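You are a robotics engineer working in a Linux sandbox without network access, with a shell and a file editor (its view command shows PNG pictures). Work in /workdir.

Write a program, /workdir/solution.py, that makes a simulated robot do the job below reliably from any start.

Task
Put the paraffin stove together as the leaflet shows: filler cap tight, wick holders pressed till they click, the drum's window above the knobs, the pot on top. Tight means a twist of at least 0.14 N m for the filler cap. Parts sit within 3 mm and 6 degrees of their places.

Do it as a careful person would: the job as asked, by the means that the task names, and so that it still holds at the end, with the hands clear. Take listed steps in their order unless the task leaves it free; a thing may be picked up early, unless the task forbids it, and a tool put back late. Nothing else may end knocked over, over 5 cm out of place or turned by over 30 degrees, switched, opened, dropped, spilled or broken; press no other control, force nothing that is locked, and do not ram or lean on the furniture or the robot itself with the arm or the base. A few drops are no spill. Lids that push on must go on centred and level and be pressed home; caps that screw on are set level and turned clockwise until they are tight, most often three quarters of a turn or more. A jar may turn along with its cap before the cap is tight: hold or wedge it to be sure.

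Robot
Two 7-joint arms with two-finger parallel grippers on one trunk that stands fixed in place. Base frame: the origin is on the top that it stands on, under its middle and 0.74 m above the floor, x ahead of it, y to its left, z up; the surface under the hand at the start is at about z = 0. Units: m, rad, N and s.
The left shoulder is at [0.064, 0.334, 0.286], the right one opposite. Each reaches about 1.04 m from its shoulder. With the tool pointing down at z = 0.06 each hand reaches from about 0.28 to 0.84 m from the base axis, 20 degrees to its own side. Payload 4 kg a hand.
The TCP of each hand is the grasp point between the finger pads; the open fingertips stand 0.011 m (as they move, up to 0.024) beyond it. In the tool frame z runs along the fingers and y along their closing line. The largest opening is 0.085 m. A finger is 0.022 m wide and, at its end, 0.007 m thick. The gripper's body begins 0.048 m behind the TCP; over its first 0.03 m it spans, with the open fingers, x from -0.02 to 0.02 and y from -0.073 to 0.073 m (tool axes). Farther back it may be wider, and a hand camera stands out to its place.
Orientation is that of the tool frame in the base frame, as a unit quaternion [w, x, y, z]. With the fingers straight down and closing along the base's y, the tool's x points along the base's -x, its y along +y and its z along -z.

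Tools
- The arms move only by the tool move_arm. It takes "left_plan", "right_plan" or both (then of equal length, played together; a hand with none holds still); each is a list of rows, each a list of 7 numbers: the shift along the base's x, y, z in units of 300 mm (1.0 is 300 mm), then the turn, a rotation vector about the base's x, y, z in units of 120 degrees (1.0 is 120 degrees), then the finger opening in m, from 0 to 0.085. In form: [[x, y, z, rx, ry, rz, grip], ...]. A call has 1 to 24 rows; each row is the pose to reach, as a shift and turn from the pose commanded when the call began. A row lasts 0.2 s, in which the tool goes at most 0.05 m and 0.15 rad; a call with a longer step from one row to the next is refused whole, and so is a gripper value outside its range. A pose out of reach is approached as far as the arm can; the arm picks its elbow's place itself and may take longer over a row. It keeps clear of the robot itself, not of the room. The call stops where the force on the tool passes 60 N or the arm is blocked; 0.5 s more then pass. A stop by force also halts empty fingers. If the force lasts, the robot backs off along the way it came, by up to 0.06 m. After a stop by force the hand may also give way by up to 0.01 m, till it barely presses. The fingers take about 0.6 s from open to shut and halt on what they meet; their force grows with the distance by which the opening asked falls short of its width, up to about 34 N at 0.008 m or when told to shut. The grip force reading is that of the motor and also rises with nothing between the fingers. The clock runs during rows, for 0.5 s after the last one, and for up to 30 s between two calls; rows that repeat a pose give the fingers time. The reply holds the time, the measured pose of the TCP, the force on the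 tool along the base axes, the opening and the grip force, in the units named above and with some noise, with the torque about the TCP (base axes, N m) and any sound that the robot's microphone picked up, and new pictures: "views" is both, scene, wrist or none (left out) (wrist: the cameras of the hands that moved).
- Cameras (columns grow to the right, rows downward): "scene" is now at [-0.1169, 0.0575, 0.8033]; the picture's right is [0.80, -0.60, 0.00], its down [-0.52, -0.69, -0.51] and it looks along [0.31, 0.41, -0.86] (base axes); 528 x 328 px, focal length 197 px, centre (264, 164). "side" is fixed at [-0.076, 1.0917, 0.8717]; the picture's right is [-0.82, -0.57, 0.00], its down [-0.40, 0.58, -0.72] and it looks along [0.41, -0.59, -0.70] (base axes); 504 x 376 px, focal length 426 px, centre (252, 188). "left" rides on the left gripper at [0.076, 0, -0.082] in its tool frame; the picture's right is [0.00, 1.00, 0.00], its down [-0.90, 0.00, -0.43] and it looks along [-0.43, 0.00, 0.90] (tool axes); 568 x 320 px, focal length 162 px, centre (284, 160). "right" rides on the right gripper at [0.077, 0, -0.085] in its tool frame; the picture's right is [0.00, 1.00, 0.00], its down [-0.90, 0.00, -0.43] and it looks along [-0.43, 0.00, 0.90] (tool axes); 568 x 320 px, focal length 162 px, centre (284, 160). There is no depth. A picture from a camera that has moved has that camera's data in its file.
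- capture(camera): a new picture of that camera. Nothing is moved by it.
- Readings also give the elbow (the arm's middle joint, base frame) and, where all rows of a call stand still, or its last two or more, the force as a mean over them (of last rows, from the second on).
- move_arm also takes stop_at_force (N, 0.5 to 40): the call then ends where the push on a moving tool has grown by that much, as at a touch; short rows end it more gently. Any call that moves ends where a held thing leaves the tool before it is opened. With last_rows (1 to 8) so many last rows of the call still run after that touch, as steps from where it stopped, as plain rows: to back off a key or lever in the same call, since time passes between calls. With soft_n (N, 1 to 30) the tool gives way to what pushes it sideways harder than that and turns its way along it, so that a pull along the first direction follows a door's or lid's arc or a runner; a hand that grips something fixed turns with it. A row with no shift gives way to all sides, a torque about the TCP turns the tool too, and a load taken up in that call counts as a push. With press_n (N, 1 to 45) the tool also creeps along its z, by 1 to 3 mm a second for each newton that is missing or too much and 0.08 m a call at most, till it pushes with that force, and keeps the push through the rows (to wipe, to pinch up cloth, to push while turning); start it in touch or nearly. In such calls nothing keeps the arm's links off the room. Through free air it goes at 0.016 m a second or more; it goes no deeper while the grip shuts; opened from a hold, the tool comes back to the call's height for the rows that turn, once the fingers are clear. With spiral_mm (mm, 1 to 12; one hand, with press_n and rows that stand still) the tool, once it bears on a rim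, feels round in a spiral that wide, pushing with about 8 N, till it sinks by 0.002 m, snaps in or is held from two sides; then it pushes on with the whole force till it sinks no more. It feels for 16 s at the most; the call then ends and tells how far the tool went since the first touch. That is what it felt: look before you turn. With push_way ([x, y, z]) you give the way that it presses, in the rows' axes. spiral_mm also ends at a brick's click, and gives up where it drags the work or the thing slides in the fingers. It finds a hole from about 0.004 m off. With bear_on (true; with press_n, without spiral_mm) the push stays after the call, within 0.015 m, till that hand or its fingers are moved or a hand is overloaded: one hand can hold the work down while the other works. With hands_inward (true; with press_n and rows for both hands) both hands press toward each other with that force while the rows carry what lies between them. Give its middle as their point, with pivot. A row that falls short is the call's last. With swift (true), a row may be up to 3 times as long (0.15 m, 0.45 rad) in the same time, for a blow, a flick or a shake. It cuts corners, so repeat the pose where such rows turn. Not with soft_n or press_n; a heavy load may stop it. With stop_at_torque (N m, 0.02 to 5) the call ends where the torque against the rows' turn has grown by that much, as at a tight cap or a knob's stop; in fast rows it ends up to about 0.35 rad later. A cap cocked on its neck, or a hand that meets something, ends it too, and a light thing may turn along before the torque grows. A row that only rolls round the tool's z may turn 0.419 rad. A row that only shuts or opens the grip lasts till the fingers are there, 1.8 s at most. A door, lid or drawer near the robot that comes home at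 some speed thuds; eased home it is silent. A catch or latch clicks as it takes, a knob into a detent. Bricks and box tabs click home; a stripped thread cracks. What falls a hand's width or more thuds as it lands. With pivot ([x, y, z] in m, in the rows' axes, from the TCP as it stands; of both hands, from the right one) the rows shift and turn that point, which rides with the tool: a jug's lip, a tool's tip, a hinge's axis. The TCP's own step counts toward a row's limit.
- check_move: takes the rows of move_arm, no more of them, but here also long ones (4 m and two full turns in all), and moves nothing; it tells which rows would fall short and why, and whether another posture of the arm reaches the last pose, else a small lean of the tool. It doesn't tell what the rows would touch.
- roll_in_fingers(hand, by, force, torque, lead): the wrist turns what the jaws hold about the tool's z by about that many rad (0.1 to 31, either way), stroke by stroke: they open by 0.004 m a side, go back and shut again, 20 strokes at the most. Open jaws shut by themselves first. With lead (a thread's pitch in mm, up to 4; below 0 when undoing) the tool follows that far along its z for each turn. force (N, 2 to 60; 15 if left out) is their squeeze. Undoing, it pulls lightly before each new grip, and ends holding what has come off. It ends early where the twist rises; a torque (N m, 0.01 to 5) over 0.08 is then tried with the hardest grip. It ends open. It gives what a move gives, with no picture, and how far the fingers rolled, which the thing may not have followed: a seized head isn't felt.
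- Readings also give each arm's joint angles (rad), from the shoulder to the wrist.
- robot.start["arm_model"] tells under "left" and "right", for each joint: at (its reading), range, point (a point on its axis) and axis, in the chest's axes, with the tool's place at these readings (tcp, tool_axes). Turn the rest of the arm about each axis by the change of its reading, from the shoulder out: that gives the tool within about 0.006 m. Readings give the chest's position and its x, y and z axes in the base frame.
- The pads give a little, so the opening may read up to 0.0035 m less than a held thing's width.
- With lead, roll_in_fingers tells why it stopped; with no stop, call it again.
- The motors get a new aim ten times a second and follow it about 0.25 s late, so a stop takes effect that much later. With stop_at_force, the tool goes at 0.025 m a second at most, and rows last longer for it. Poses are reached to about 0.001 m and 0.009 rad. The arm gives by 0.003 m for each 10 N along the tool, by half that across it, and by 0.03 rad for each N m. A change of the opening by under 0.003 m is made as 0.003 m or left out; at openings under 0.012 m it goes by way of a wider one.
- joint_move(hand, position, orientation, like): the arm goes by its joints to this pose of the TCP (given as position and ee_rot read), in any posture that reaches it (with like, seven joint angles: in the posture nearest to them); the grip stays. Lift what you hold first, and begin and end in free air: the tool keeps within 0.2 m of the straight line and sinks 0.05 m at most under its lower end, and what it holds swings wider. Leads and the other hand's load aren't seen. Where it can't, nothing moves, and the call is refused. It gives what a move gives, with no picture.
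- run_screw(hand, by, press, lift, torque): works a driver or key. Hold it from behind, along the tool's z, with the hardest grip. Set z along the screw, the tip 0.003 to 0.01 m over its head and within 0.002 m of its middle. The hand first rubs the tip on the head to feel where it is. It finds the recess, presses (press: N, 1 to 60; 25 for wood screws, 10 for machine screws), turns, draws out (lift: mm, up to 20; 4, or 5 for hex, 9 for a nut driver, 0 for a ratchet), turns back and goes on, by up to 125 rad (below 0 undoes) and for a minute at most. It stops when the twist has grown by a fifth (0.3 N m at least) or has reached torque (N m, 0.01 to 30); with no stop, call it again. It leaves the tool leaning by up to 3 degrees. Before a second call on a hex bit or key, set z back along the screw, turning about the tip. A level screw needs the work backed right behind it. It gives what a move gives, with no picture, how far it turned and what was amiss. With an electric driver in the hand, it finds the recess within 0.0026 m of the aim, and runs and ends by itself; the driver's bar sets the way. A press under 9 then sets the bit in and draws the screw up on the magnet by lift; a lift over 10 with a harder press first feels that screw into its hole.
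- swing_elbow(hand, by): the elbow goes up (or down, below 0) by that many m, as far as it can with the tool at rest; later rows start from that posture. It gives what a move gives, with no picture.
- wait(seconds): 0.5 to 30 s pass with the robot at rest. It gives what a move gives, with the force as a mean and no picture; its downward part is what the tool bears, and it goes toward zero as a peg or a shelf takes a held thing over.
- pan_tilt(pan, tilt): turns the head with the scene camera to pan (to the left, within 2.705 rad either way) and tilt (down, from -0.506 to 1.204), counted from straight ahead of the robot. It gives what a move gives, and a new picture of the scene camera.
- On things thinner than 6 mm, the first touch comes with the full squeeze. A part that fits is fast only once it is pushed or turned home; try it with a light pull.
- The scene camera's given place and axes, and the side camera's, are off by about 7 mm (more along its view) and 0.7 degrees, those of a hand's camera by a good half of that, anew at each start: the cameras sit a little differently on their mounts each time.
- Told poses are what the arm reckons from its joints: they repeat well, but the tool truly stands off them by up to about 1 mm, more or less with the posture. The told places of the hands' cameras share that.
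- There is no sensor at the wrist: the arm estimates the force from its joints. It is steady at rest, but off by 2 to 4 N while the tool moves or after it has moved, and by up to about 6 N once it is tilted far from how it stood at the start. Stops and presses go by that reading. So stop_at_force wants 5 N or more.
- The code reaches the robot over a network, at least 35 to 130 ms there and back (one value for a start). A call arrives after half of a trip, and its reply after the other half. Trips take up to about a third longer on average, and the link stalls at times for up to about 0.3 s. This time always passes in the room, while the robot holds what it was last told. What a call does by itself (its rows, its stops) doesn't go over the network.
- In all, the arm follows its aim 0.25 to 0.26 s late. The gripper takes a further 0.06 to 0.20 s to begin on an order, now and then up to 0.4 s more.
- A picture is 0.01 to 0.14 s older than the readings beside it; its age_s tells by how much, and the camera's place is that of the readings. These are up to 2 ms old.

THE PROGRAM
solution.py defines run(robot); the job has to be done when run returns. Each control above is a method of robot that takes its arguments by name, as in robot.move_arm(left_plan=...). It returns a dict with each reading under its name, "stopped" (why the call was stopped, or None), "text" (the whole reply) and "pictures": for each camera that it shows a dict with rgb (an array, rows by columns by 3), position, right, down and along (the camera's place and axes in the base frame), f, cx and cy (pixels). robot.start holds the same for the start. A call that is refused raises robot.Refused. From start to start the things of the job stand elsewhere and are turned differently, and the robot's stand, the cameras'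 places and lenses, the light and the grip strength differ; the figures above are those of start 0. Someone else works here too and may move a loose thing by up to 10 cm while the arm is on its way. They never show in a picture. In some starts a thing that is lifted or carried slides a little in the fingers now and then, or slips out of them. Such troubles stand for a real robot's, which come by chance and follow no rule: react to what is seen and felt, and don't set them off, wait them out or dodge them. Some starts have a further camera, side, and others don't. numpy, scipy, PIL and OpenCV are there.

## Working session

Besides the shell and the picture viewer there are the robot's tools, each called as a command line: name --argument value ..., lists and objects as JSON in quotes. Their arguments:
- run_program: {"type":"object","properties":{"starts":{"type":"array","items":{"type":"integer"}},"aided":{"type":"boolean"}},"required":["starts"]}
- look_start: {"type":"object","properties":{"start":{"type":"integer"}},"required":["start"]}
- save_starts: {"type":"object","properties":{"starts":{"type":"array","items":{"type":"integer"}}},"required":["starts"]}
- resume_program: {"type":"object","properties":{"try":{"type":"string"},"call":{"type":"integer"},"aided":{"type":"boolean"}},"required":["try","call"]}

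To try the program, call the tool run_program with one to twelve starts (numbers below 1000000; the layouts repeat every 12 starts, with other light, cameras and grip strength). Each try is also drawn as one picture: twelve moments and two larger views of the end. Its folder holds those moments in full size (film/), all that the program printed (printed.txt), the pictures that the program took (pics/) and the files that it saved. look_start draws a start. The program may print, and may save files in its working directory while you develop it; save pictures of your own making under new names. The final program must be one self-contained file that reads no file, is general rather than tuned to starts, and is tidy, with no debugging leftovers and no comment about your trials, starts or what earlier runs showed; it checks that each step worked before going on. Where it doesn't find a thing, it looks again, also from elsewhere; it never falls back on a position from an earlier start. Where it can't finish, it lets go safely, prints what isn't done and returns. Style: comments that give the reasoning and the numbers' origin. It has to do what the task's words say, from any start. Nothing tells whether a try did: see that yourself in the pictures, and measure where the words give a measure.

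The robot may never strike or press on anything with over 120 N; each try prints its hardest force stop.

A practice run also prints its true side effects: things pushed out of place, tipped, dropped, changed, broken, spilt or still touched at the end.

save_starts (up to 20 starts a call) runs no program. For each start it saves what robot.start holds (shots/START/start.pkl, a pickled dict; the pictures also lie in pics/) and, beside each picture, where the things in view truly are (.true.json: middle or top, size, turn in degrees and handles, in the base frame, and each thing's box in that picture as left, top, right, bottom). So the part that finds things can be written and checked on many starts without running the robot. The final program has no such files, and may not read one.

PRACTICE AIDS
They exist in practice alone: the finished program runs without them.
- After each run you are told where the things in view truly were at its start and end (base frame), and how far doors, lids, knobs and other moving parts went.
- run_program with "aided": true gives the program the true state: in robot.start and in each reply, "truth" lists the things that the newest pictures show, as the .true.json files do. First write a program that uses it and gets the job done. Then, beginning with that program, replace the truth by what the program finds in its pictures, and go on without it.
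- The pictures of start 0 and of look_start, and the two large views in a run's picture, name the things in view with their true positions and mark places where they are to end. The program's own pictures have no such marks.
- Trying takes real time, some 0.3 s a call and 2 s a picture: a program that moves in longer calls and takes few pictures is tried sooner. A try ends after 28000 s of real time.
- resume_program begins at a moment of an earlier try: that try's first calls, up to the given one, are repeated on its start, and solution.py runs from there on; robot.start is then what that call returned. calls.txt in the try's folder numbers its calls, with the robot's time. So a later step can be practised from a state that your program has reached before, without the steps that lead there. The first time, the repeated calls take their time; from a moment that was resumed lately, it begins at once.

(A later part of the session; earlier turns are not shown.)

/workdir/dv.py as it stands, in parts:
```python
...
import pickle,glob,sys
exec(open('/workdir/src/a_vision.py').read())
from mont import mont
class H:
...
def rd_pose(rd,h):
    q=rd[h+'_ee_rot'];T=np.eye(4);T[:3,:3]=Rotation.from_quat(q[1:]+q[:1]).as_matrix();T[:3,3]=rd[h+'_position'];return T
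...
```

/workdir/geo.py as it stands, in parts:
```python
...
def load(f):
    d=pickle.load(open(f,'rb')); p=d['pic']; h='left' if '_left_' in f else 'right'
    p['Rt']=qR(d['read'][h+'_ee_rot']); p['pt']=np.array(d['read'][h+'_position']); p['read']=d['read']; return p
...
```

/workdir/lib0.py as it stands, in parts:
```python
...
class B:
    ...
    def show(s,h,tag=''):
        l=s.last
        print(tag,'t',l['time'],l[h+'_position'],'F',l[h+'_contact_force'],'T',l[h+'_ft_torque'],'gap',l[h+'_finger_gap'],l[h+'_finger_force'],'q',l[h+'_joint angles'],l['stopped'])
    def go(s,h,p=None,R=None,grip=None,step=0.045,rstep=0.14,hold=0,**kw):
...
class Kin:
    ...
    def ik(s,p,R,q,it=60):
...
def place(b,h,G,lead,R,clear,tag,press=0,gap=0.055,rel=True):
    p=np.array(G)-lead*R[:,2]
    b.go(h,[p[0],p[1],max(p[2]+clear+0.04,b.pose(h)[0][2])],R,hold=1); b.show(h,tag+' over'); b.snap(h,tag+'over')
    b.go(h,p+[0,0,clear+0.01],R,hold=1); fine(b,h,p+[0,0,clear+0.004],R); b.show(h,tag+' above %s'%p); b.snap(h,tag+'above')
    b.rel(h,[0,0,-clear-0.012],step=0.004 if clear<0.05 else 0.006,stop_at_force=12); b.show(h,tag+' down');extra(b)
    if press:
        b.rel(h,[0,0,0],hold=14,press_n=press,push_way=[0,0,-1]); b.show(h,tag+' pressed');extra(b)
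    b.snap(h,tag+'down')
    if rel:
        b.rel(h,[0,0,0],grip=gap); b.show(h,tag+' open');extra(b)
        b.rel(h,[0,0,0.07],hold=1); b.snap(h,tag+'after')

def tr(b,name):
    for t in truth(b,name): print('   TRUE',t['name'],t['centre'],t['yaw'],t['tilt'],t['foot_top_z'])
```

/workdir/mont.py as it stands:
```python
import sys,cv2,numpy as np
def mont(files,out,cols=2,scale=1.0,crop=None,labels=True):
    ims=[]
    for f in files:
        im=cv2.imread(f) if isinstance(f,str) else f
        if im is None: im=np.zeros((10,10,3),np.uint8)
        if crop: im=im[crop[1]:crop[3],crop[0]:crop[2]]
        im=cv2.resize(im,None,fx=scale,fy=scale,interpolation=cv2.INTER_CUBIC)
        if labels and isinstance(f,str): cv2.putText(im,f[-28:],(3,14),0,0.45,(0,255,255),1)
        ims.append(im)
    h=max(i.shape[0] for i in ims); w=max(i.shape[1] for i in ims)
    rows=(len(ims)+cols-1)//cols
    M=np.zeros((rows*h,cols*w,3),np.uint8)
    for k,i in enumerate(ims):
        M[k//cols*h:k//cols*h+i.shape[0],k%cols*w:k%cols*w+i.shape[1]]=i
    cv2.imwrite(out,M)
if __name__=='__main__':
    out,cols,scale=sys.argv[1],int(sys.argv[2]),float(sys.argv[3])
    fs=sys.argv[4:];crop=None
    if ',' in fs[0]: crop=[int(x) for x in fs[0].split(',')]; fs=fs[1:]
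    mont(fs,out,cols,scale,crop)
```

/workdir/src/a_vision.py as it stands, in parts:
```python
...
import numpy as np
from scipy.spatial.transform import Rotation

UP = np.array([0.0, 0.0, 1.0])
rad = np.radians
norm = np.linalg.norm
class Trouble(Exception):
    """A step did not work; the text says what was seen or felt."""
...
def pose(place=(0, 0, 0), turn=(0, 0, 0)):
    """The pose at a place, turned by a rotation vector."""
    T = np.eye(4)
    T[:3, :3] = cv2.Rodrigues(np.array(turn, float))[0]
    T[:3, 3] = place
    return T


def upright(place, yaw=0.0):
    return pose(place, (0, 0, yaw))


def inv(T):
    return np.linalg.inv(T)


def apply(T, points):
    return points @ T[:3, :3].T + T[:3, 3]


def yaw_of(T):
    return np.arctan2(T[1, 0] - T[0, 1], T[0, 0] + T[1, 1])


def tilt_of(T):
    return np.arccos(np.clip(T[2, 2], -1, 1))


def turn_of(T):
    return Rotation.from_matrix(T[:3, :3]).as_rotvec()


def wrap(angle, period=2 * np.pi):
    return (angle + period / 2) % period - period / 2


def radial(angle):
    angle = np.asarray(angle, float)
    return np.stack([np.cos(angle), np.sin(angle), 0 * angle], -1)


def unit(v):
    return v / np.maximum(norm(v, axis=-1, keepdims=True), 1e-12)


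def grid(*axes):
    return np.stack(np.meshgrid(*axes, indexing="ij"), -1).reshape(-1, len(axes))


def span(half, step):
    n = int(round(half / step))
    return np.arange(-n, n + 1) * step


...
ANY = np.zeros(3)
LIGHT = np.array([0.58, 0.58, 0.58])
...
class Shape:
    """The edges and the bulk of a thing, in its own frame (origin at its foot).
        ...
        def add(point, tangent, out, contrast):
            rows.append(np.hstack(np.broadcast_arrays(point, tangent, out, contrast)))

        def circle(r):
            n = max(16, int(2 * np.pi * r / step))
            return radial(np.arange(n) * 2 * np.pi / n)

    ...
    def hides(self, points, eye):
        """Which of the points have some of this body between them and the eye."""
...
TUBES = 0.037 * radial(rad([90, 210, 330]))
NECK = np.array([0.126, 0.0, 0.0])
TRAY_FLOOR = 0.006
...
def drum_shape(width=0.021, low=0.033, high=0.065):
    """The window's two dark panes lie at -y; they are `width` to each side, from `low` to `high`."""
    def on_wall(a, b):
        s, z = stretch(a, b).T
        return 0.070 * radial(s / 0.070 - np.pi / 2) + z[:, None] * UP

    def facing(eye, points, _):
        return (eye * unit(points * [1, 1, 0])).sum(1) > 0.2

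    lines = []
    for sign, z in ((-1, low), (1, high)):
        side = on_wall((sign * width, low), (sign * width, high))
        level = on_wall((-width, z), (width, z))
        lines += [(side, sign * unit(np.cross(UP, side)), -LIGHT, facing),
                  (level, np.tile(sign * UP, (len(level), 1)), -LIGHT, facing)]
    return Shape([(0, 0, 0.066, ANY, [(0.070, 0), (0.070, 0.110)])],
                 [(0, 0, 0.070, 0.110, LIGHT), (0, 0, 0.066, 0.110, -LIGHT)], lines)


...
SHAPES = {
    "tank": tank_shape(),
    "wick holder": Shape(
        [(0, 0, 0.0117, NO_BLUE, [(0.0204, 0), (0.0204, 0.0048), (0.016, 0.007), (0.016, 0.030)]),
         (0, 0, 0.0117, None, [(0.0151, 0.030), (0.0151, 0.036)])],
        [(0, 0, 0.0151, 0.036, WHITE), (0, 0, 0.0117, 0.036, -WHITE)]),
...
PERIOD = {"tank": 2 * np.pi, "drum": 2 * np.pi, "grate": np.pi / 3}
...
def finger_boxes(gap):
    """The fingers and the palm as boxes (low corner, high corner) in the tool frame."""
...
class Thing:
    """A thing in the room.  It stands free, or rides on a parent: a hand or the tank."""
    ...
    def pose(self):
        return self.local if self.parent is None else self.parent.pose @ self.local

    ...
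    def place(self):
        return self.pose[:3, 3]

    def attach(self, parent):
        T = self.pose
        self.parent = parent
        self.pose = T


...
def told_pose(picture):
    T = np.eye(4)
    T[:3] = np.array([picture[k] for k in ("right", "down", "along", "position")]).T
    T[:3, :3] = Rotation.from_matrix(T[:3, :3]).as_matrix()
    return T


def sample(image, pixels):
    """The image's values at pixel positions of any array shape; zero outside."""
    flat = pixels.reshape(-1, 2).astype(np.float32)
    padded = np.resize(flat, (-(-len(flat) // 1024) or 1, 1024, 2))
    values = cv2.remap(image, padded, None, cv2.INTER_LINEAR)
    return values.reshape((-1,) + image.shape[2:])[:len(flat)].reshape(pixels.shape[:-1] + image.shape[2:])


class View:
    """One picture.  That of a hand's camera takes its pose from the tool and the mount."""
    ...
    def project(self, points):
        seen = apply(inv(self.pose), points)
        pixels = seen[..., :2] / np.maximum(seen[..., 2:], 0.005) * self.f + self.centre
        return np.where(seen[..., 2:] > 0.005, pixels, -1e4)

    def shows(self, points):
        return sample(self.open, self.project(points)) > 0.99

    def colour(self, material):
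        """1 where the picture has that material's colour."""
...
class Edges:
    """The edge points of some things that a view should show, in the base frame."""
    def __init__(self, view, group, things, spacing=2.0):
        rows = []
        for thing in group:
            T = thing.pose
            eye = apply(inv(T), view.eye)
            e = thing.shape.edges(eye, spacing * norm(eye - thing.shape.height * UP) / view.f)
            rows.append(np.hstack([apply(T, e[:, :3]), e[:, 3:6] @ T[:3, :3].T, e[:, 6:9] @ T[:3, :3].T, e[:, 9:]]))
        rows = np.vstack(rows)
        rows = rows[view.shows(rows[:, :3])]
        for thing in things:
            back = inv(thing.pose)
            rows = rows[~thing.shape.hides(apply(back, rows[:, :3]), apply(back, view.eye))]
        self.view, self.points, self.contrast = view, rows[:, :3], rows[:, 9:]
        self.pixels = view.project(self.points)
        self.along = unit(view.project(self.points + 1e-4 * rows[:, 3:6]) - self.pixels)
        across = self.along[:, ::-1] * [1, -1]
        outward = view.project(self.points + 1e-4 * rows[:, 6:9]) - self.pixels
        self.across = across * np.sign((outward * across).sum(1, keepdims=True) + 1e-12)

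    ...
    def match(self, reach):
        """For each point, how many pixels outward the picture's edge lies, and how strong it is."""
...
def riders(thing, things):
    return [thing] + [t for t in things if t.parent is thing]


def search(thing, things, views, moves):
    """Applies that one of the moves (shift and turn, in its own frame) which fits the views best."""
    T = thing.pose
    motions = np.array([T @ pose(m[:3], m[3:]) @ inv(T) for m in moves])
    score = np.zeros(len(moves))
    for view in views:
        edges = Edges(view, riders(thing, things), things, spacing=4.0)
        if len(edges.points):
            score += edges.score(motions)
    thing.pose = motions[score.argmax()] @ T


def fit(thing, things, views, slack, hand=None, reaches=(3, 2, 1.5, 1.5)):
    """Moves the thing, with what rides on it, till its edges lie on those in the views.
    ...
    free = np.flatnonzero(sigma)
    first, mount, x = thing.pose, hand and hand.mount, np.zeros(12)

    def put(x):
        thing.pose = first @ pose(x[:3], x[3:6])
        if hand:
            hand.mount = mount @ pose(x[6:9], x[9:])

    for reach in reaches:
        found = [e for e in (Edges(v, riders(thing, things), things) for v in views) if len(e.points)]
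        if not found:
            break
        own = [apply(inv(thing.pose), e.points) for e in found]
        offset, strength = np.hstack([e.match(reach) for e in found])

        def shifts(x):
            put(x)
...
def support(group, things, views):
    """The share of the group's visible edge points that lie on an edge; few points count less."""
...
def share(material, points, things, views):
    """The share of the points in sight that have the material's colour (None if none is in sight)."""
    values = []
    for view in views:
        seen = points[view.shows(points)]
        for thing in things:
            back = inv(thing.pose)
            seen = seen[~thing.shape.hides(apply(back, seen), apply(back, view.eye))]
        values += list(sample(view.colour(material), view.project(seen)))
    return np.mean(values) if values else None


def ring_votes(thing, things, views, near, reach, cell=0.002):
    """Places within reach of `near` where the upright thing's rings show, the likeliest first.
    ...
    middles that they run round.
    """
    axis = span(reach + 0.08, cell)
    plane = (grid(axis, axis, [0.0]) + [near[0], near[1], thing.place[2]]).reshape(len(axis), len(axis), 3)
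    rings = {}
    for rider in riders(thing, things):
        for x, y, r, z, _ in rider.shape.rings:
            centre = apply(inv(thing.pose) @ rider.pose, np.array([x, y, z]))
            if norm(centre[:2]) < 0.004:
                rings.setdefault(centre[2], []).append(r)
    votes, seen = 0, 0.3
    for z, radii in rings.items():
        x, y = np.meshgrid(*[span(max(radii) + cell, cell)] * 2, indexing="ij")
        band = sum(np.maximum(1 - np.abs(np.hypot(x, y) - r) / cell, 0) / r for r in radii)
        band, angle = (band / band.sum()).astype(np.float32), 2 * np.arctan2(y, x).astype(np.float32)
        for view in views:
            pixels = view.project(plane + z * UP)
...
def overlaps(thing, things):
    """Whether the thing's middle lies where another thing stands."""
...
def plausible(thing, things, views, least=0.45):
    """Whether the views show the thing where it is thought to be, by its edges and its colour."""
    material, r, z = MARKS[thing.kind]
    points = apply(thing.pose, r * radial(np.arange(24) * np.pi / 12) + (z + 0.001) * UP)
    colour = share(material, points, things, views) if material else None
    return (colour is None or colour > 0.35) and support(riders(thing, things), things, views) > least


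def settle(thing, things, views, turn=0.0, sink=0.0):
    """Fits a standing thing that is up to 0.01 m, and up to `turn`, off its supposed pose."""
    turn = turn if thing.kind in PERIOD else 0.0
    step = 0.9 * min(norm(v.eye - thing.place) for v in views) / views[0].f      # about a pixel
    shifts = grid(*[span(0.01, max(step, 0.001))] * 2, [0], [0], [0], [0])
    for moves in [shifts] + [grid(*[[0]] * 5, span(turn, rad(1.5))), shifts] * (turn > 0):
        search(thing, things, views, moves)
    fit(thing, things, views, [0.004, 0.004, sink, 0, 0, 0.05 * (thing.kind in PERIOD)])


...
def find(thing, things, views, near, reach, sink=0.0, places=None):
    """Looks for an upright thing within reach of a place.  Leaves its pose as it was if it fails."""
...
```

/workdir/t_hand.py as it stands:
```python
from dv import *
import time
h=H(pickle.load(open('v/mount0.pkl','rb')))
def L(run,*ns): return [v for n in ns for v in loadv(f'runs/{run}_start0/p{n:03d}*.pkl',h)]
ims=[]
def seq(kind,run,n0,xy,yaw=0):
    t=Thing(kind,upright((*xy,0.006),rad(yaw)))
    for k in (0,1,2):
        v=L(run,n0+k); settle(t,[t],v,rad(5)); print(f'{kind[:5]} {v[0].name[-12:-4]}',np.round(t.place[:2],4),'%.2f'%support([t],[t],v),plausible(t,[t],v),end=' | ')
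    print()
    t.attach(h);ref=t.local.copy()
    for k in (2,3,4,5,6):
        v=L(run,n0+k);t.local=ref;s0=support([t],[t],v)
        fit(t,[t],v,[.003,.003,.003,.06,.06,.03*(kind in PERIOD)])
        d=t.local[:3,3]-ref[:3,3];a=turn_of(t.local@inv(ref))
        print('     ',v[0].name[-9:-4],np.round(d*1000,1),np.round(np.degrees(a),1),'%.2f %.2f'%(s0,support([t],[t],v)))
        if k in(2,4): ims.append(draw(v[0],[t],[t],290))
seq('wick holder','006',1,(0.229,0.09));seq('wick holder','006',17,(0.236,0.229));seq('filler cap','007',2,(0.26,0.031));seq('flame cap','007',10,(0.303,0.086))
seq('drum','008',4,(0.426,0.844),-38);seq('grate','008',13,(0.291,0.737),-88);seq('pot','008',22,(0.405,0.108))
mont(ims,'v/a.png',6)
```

View /workdir/v/a.png

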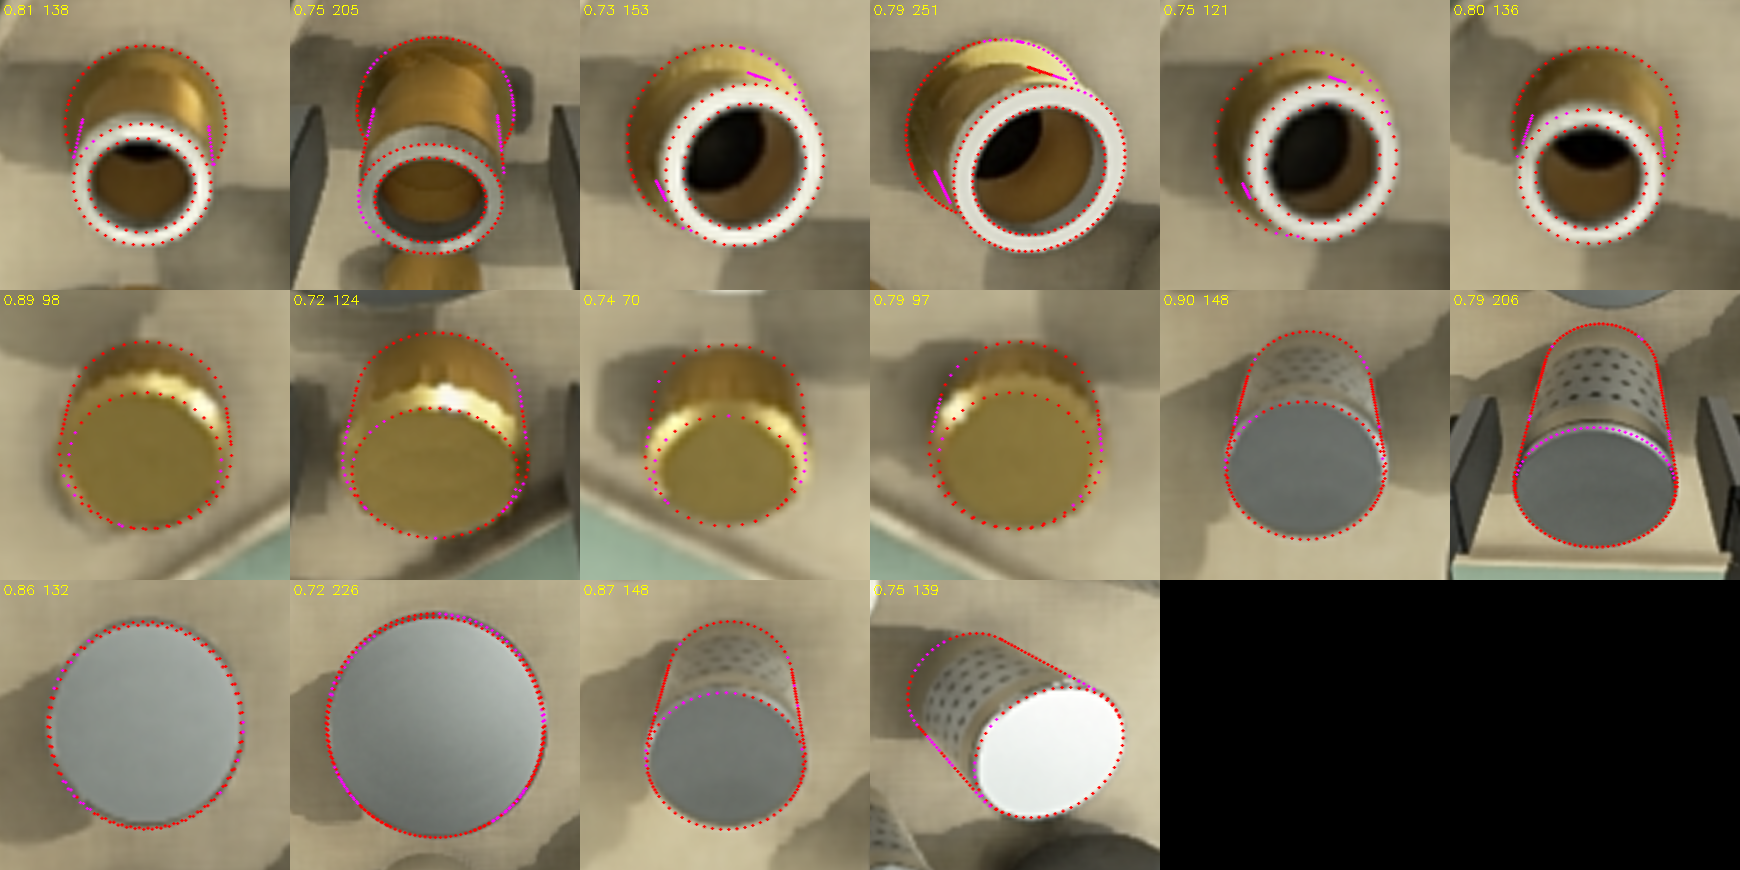

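```bash
cd /workdir && python3 - <<'E'
s=open('src/a_vision.py').read()
s=s.replace('''    for moves in [shifts] + [grid(*[[0]] * 5, span(turn, rad(1.5))), shifts] * (turn > 0):
        search(thing, things, views, moves)
''','''    search(thing, things, views, shifts)
    if turn:
        search(thing, things, views, grid(*[[0]] * 5, span(turn, rad(1.5))))
        search(thing, things, views, shifts)
''')
open('src/a_vision.py','w').write(s)
E
python3 t_hand.py | tail -18
cat > t_find.py <<'E'
from dv import *
import time,json
for s in range(12):
  st=pickle.load(open(f'shots/{s}/start.pkl','rb'))
  for c in('left','right'):
    h=H(None);h.calibrated=False;h.pose=rd_pose(st,c);h.gap=0.085;h.mount=inv(h.pose)@told_pose(st['pictures'][c])
    v=[View(st['pictures'][c],h)]
    d=json.load(open(f'shots/{s}/pics/000_{c}.true.json'));T=d if isinstance(d,list) else d['things']
    things=[];o=[];t0=time.time()
    for kind,n in(('tank',1),('drum',1),('grate',1),('pot',1),('wick holder',3),('flame cap',3),('filler cap',1)):
        t=Thing(kind,upright((0,0,0.006*(kind!='tank'))));pl=ring_votes(t,things,v,h.pose[:3,3],0.55)
        tr=[np.array(x['centre'][:2]) for x in T if x['name'].endswith(kind)]
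        k=0;bad=0
        for i in range(n):
            t=Thing(kind,upright((0,0,0.006*(kind!='tank'))))
            if find(t,things+[t],v,None,0,sink=0.01,places=pl):
                things.append(t);e=min([norm(t.place[:2]-x) for x in tr]+[9])
                if e<(0.06 if kind=='tank' else 0.025):k+=1
                else: bad+=1;print('   false',s,c,kind,np.round(t.place,3),round(support([t],things,v),2))
        o.append(f'{kind[:3]} {k}/{len(tr)}'+'!'*bad)
    print(s,c[0],' '.join(o),'%.1fs'%(time.time()-t0))
E
python3 t_find.py
```

```text
drum rumhover [0.427  0.8442] 0.85 True | drum t_drumat [0.4268 0.844 ] 0.64 True | drum drumshut [0.4267 0.8449] 0.70 True | 
      mshut [-0.1  0.  -0.2] [-0.5 -0.3  0.2] 0.70 0.82
      mlift [-0.   1.1  1.6] [-0.6 -0.3 -0.9] 0.44 0.74
      mover [ 0.3 -1.2  0.5] [ 0.6 -0.1 -0.1] 0.49 0.76
      above [ 0.4 -1.5  0.4] [ 0.6 -0.  -0. ] 0.43 0.77
      mdown [-0.  -1.   0.1] [ 0.4 -0.3  0. ] 0.59 0.82
grate atehover [0.2918 0.7365] 0.93 True | grate _grateat [0.292  0.7365] 0.82 True | grate rateshut [0.2907 0.7376] 0.83 True | 
      eshut [ 0.  0. -0.] [-0.1 -0.  -0. ] 0.83 0.83
      elift [-0.   0.   0.1] [ 0.  -0.2 -0.1] 0.82 0.82
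      eover [-0.   0.1 -0.1] [-0.1 -0.  -0.1] 0.82 0.82
      above [-0.1  0.1 -0. ] [-0.1 -0.1 -0.1] 0.84 0.85
      edown [-0.1  0.1 -0.1] [-0.1 -0.2 -0.2] 0.84 0.85
pot pothover [0.405  0.1078] 0.85 True | pot ft_potat [0.4053 0.1078] 0.87 True | pot _potshut [0.4055 0.108 ] 0.88 True | 
      tshut [ 0.3 -0.1 -0.3] [0.1 0.1 0. ] 0.88 0.89
      tlift [ 0.   0.  -0.2] [-0. -0. -0.] 0.97 0.97
      tover [ 0.1  0.  -0.3] [ 0. -0. -0.] 0.57 0.56
      above [ 0.7  0.7 -0.6] [-0.3  0.2  0. ] 0.43 0.43
      tdown [ 0.9  0.4 -0.6] [-0.2  0.3  0. ] 0.42 0.43
   false 0 left filler cap [ 0.339  0.357 -0.   ] 0.8
0 l tan 1/1 dru 1/1 gra 1/1 pot 1/1 wic 3/3 fla 3/3 fil 0/1! 1.2s
0 r tan 0/1 dru 0/1 gra 0/1 pot 1/1 wic 3/3 fla 3/3 fil 1/1 2.1s
   false 1 left flame cap [ 0.628  0.559 -0.002] 0.63
   false 1 left filler cap [ 0.34   0.477 -0.002] 0.45
1 l tan 0/1 dru 1/1 gra 1/1 pot 0/1 wic 0/3 fla 0/3! fil 0/1! 1.9s
1 r tan 1/1 dru 0/1 gra 0/1 pot 1/1 wic 3/3 fla 3/3 fil 0/1 1.5s
   false 2 left flame cap [ 0.696 -0.001 -0.006] 0.48
2 l tan 1/1 dru 1/1 gra 1/1 pot 1/1 wic 0/3 fla 2/3! fil 0/1 1.3s
2 r tan 0/1 dru 0/1 gra 0/1 pot 1/1 wic 0/3 fla 2/3 fil 1/1 2.2s
   false 3 left filler cap [0.377 0.349 0.006] 0.59
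3 l tan 1/1 dru 1/1 gra 1/1 pot 0/1 wic 0/3 fla 1/3 fil 0/1! 1.9s
3 r tan 0/1 dru 0/1 gra 0/1 pot 1/1 wic 3/3 fla 3/3 fil 1/1 2.3s
   false 4 left flame cap [ 0.467 -0.279 -0.   ] 0.5
   false 4 left flame cap [ 0.588 -0.312  0.004] 0.48
4 l tan 1/1 dru 0/1 gra 0/1 pot 0/1 wic 1/3 fla 1/3!! fil 0/1 2.1s
   false 4 right wick holder [ 0.613 -0.63  -0.   ] 0.48
   false 4 right flame cap [ 0.352 -0.471 -0.006] 0.57
   false 4 right flame cap [ 0.397 -0.446 -0.003] 0.52
   false 4 right filler cap [0.43  0.046 0.003] 0.79
4 r tan 1/1 dru 0/1 gra 0/1 pot 0/1 wic 1/3! fla 1/3!! fil 0/1! 2.4s
   false 5 left flame cap [0.616 0.247 0.002] 0.48
   false 5 left filler cap [0.356 0.435 0.   ] 0.57
5 l tan 0/1 dru 1/1 gra 1/1 pot 0/1 wic 0/3 fla 1/3! fil 0/1! 2.4s
5 r tan 0/1 dru 0/1 gra 0/1 pot 1/1 wic 3/3 fla 3/3 fil 1/1 2.0s
   false 6 left filler cap [ 0.34   0.473 -0.005] 0.47
6 l tan 0/1 dru 1/1 gra 1/1 pot 0/1 wic 1/3 fla 1/3 fil 0/1! 1.9s
6 r tan 0/1 dru 0/1 gra 0/1 pot 1/1 wic 3/3 fla 3/3 fil 1/1 1.7s
   false 7 left flame cap [ 0.591  0.097 -0.006] 0.77
   false 7 left filler cap [ 0.289 -0.078  0.002] 0.72
7 l tan 0/1 dru 1/1 gra 1/1 pot 1/1 wic 0/3 fla 2/3! fil 0/1! 2.2s
7 r tan 0/1 dru 0/1 gra 0/1 pot 1/1 wic 0/3 fla 3/3 fil 0/1 2.5s
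   false 8 left filler cap [ 0.42   0.473 -0.002] 0.71
8 l tan 0/1 dru 1/1 gra 1/1 pot 1/1 wic 3/3 fla 1/3 fil 0/1! 2.7s
8 r tan 0/1 dru 0/1 gra 0/1 pot 1/1 wic 3/3 fla 3/3 fil 1/1 3.8s
   false 9 left filler cap [ 0.331  0.529 -0.002] 0.63
9 l tan 0/1 dru 1/1 gra 1/1 pot 1/1 wic 3/3 fla 2/3 fil 0/1! 2.5s
   false 9 right drum [ 0.639  0.481 -0.001] 0.48
   false 9 right filler cap [0.357 0.41  0.001] 0.48
9 r tan 0/1 dru 0/1! gra 0/1 pot 1/1 wic 0/3 fla 3/3 fil 0/1! 3.0s
   false 10 left filler cap [0.239 0.357 0.001] 0.81
10 l tan 1/1 dru 1/1 gra 1/1 pot 1/1 wic 3/3 fla 3/3 fil 0/1! 1.0s
   false 10 right grate [0.61  0.369 0.002] 0.48
10 r tan 1/1 dru 0/1 gra 0/1! pot 1/1 wic 3/3 fla 3/3 fil 1/1 1.4s
   false 11 left flame cap [ 0.573  0.21  -0.004] 0.78
   false 11 left filler cap [ 0.286  0.156 -0.001] 0.45
11 l tan 0/1 dru 1/1 gra 1/1 pot 1/1 wic 0/3 fla 2/3! fil 0/1! 1.6s
   false 11 right filler cap [ 0.27   0.077 -0.   ] 0.5
11 r tan 0/1 dru 0/1 gra 0/1 pot 1/1 wic 0/3 fla 2/3 fil 0/1! 2.1s
```

View /workdir/v/a.png

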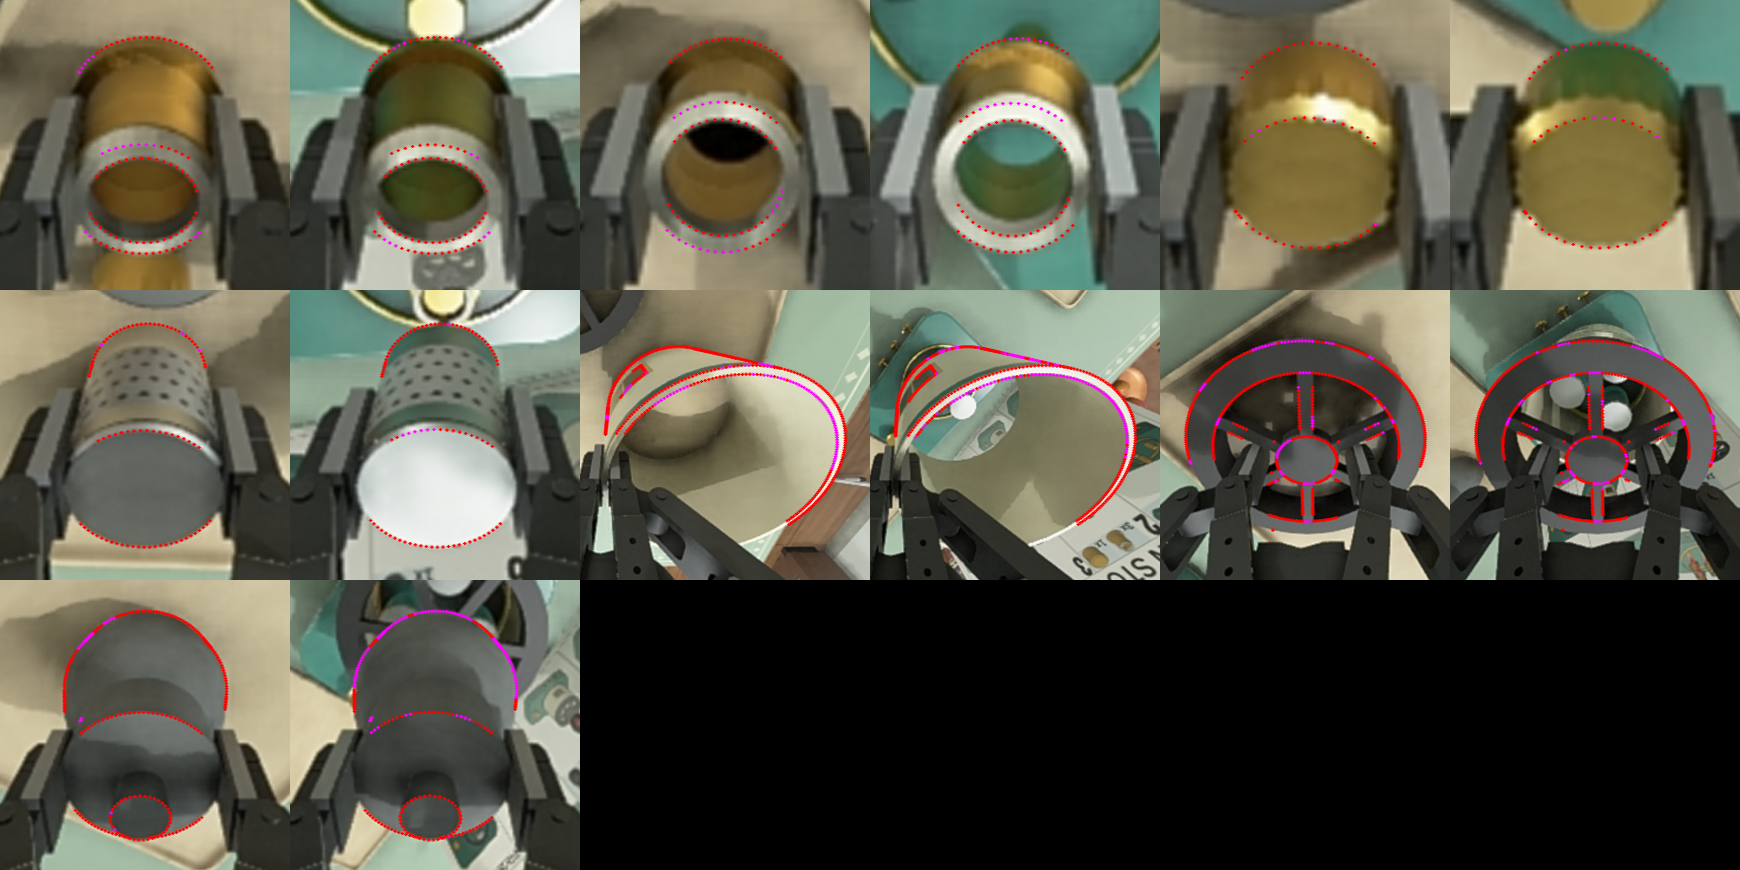

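```bash
cd /workdir && python3 - <<'E'
s=open('src/a_vision.py').read()
s=s.replace('from scipy.spatial.transform import Rotation','from scipy.ndimage import distance_transform_edt\nfrom scipy.optimize import least_squares\nfrom scipy.spatial.transform import Rotation')
s=s.replace('''[(0, 0, 0.070, 0.110, LIGHT), (0, 0, 0.066, 0.110, -LIGHT)], lines)''','''[(0, 0, 0.070, 0.110, LIGHT), (0, 0, 0.0665, 0.110, -LIGHT), (0, 0, 0.0665, 0, ANY)], lines)''')
s=s.replace("Shape([(0, 0, 0.066, ANY,","Shape([(0, 0, 0.0665, ANY,")
s=s.replace("if norm(centre[:2]) < 0.004:","if norm(centre[:2]) < 0.004 and z > 0:")
s=s.replace('''def search(thing, things, views, moves):
    """Applies that one of the moves (shift and turn, in its own frame) which fits the views best."""
    T = thing.pose
    motions = np.array([T @ pose(m[:3], m[3:]) @ inv(T) for m in moves])
''','''def search(thing, things, views, moves, frame=None):
    """Applies that one of the moves (shift and turn in a frame, or its own) which fits the views best."""
    frame = thing.pose if frame is None else frame
    motions = frame @ np.array([pose(m[:3], m[3:]) for m in moves]) @ inv(frame)
''')
s=s.replace("motions[score.argmax()] @ T","motions[score.argmax()] @ thing.pose")
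s=s.replace('''        rows = rows[view.shows(rows[:, :3])]
        for thing in things:
            back = inv(thing.pose)
            rows = rows[~thing.shape.hides(apply(back, rows[:, :3]), apply(back, view.eye))]
''','''        rows = rows[view.shows(rows[:, :3], things)]
''')
s=s.replace('''    def shows(self, points):
        return sample(self.open, self.project(points)) > 0.99
''','''    def shows(self, points, things):
        """Which points lie in the picture, behind neither the fingers nor one of the things."""
        seen = sample(self.open, self.project(points)) > 0.99
        for thing in things:
            back = inv(thing.pose)
            seen[seen] = ~thing.shape.hides(apply(back, points[seen]), apply(back, self.eye))
        return seen
''')
s=s.replace('''        seen = points[view.shows(points)]
        for thing in things:
            back = inv(thing.pose)
            seen = seen[~thing.shape.hides(apply(back, seen), apply(back, view.eye))]
        values += list(sample(view.colour(material), view.project(seen)))
''','''        values += list(sample(view.colour(material), view.project(points[view.shows(points, things)])))
''')
a=s.index('def settle(')
s=s[:a]+'''def read_window(drum, things, views):
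    """Turns the drum's model to where its window shows as a dark patch on the wall; tells if it does."""
    angles = rad(np.arange(0, 360, 2))
    dark, seen = np.zeros(180), np.zeros(180)
    for view in views:
        for z in (0.042, 0.049, 0.056):
            points = apply(drum.pose, 0.0705 * radial(angles) + z * UP)
            outward = radial(angles) @ drum.pose[:3, :3].T
            shown = view.shows(points, things) & ((unit(view.eye - points) * outward).sum(1) > 0.2)
            green = sample(view.rgb, view.project(points))[:, 1]
            if shown.any():
                dark, seen = dark + shown * (green < 0.5 * np.percentile(green[shown], 75)), seen + shown
    # The panes span 34 degrees; cream wall has to show beside them.
    apart = np.abs(wrap(angles[:, None] - angles))
    template = (apart < rad(16)) / 16 - ((apart > rad(22)) & (apart < rad(34))) / 12
    score = template @ ((2 * dark - seen) / np.maximum(seen, 1))
    if score.max() < 1.1:
        return False
    drum.pose = drum.pose @ upright((0, 0, 0), angles[score.argmax()] + np.pi / 2)
    fit(drum, things, views, [0.002, 0.002, 0, 0, 0, 0.05])
    return True


def settle(thing, things, views, turn=0.0, sink=0.0):
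    """Fits a standing thing that is up to 0.01 m, and up to `turn`, off its supposed pose."""
    step = 0.9 * min(norm(v.eye - thing.place) for v in views) / views[0].f      # about a pixel
    shifts = grid(*[span(0.01, max(step, 0.001))] * 2, [0], [0], [0], [0])
    search(thing, things, views, shifts)
    if turn and thing.kind in ("tank", "grate"):
        search(thing, things, views, grid(*[[0]] * 5, span(turn, rad(1.5))))
        search(thing, things, views, shifts)
    fit(thing, things, views, [0.004, 0.004, sink, 0, 0, 0.03 * (thing.kind in PERIOD)])


def stand(thing, things, views):
    """Sets a free thing on the tray's floor or on the table, whichever shows round it; tells if one does."""
    ring = thing.place * [1, 1, 0] + (thing.shape.radius + 0.01) * radial(np.arange(36) * np.pi / 18)
    tray, table = (share(m, ring, things, views) or 0 for m in ("tray", "table"))
    thing.pose = upright([*thing.place[:2], 0.0 if table > tray else TRAY_FLOOR], yaw_of(thing.pose))
    return tray + table > 0.3


def find(thing, things, views, near, reach, sink=0.0):
    """Looks for an upright thing within reach of a place.  Leaves its pose as it was if it fails."""
    before = thing.pose
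    thing.pose = upright([*before[:2, 3], 0.0 if thing.kind == "tank" else TRAY_FLOOR], yaw_of(before))
    for place in ring_votes(thing, things, views, near, reach)[:15]:
        thing.pose = upright(place, yaw_of(before))
        if overlaps(thing, things) or thing.kind != "tank" and not stand(thing, things, views):
            continue
        settle(thing, things, views, PERIOD.get(thing.kind, 0) / 2, sink)
        if plausible(thing, things, views) and not overlaps(thing, things):
            return True
    thing.pose = before
    return False


def colour_peaks(material, height, size, views, count):
    """The middles of the largest patches of a material, of about that size, on a level plane."""
    x, y = np.arange(-0.3, 1.2, 0.01), np.arange(-1.1, 1.1, 0.01)
    plane = grid(x, y, [height]).reshape(len(x), len(y), 3)
    hits = sum(sample(v.colour(material), v.project(plane)) for v in views)
    seen = sum(sample(v.open, v.project(plane)) for v in views)
    cover = cv2.GaussianBlur(hits / (seen + 0.5), (0, 0), size / 0.03)
    peaks = (cover == cv2.dilate(cover, np.ones((25, 25)))) & (cover > 0.1)
    return plane[peaks][np.argsort(-cover[peaks])][:count]
'''
open('src/a_vision.py','w').write(s)
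E
cat > src/b_arm.py <<'E'


# ---------------------------------------------------------------- arms

UPPER_ARM, FOREARM, HAND = 0.421, 0.3145, 0.3095      # from robot.start["arm_model"]
OPEN = 0.085
YAWS = rad(np.arange(0, 360, 10))


def facing(yaw, lean):
    """The tool pointing down, camera toward -x, leant about its closing line, then turned.

    A lean below zero lifts the camera over what the fingers hold.
    """
    return upright((0, 0, 0), yaw) @ pose(turn=(0, np.pi - lean, 0))


def raised(T, height):
    T = np.array(T)
    T[..., 2, 3] += height
    return T


def eased(length):
    """Shares of a way of so many full rows, with a soft start and end so that a load is not jerked."""
    n = int(np.ceil(length))
    steps = np.array([0.35, 0.7] + [1.0] * (n - 2) + [0.7, 0.35] if length > 0.6 else [1.0])
    return np.cumsum(steps) / steps.sum()


def line(a, b, step=0.04):
    """Poses on the straight way from a to b, within a row's limits of 0.05 m and 0.15 rad."""
    shift, turn = b[:3, 3] - a[:3, 3], turn_of(b @ inv(a))
    return [pose(a[:3, 3] + t * shift, t * turn) @ pose(turn=turn_of(a))
            for t in eased(max(norm(shift) / step, norm(turn) / 0.12))]


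def hand_points(gap):
    """Points over the fingers, the palm, the camera and the wrist, in the tool frame."""
    camera = [((0.035, -0.03, -0.125), (0.105, 0.03, -0.066))]
    points = []
    for low, high in np.vstack([finger_boxes(gap), camera]):
        box = grid(*[np.linspace(a, b, 2 + int((b - a) / 0.018)) for a, b in zip(low, high)])
        points.append(box[((box == low) | (box == high))[:, :2].any(1) | (box[:, 2] == high[2])])
    ring = 0.047 * radial(np.arange(10) * np.pi / 5)
    return np.vstack(points + [ring - z * UP for z in np.linspace(0.13, HAND + 0.04, 7)])


def body_points(thing):
    """Points round a thing's foot, middle and top, in its own frame."""
    ring = thing.shape.radius * radial(np.arange(16) * np.pi / 8)
    return np.vstack([k * ring + z * thing.shape.height * UP for k, z in ((0.5, 0), (1, 0), (1, 0.5), (1, 1))])


class Hand:
    """One arm: its readings, its camera's mount, a model of its reach and its moves."""

    def __init__(self, robot, name):
        start = robot.start
        self.robot, self.name = robot, name
        self.side = 1 if name == "right" else -1
        self.shoulder = np.add(start["arm_model"][name]["point"][1], start["chest position"])
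        self.read(start)
        self.mount = inv(self.pose) @ told_pose(start["pictures"][name])
        self.calibrated = False
        self.order, self.held = OPEN, None      # the opening last asked for; the thing in the fingers

    def read(self, reply):
        w, x, y, z = reply[self.name + "_ee_rot"]
        self.pose = pose(reply[self.name + "_position"], Rotation.from_quat([x, y, z, w]).as_rotvec())
        self.gap, self.joints = reply[self.name + "_finger_gap"], reply[self.name + "_joint angles"]
        self.torque = reply[self.name + "_ft_torque"][2]
        self.reply = reply

    def call(self, tool, **arguments):
        try:
            return getattr(self.robot, tool)(**arguments)
        except self.robot.Refused as refusal:
            raise Trouble(f"{tool} was refused: {refusal}") from refusal

    def view(self):
        return View(self.call("capture", camera=self.name)["pictures"][self.name], self)

    def posture(self, T):
        """Elbow, wrist, the wrist's bend and its twist (0 with the camera outward) for tool poses."""
        y, z = T[..., :3, 1], T[..., :3, 2]
        wrist = T[..., :3, 3] - HAND * z
        v = wrist - self.shoulder
        reach, azimuth = norm(v, axis=-1), np.arctan2(v[..., 1], v[..., 0])
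        rise = np.arcsin(v[..., 2] / reach) + np.arccos(
            np.clip((UPPER_ARM ** 2 + reach ** 2 - FOREARM ** 2) / (2 * UPPER_ARM * reach), -1, 1))
        elbow = self.shoulder + UPPER_ARM * (np.cos(rise)[..., None] * radial(azimuth) + np.sin(rise)[..., None] * UP)
        forearm, level = unit(wrist - elbow), radial(azimuth + np.pi / 2)
        hinge = np.cross(forearm, z)
        hinge = hinge * np.sign((hinge * level).sum(-1))[..., None] + 0.1 * level   # stays defined when straight
        twist = np.arctan2((np.cross(hinge, y) * z).sum(-1), -(hinge * y).sum(-1))
        return elbow, wrist, np.arccos(np.clip((forearm * z).sum(-1), -1, 1)), twist

    def twist(self):
        """The wrist's twist now, on that side of its dead zone where the last joint really is."""
        joint = self.side * self.joints[6]
        return joint + wrap(self.posture(self.pose)[3] - joint)

    def strain(self, T):
        """How near tool poses come to the arm's limits: 0 at ease, about 9 at the last usable pose.

        The wrist can be 0.244 to 0.735 m from the shoulder, bend by 2.04 and twist by 3.05 rad.
        """
        _, wrist, bend, twist = self.posture(T)
        reach = norm(wrist - self.shoulder, axis=-1)
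        excess = [(reach - 0.69) / 0.01, (0.285 - reach) / 0.01, (bend - 1.65) / 0.1, (np.abs(twist) - 2.0) / 0.25]
        return (np.maximum(excess, 0) ** 2).sum(0) + 0.05 * twist ** 2

    def rows(self, poses):
        return [[*((T[:3, 3] - self.pose[:3, 3]) / 0.3).tolist(),
                 *(turn_of(T @ inv(self.pose)) / rad(120)).tolist(), float(self.order)] for T in poses]

    def reaches(self, T):
        reply = self.call("check_move", **{self.name + "_plan": self.rows([T])})
        return self.name + " hand would fall short" not in reply

    def move(self, poses, gap=None, rest=1, **options):
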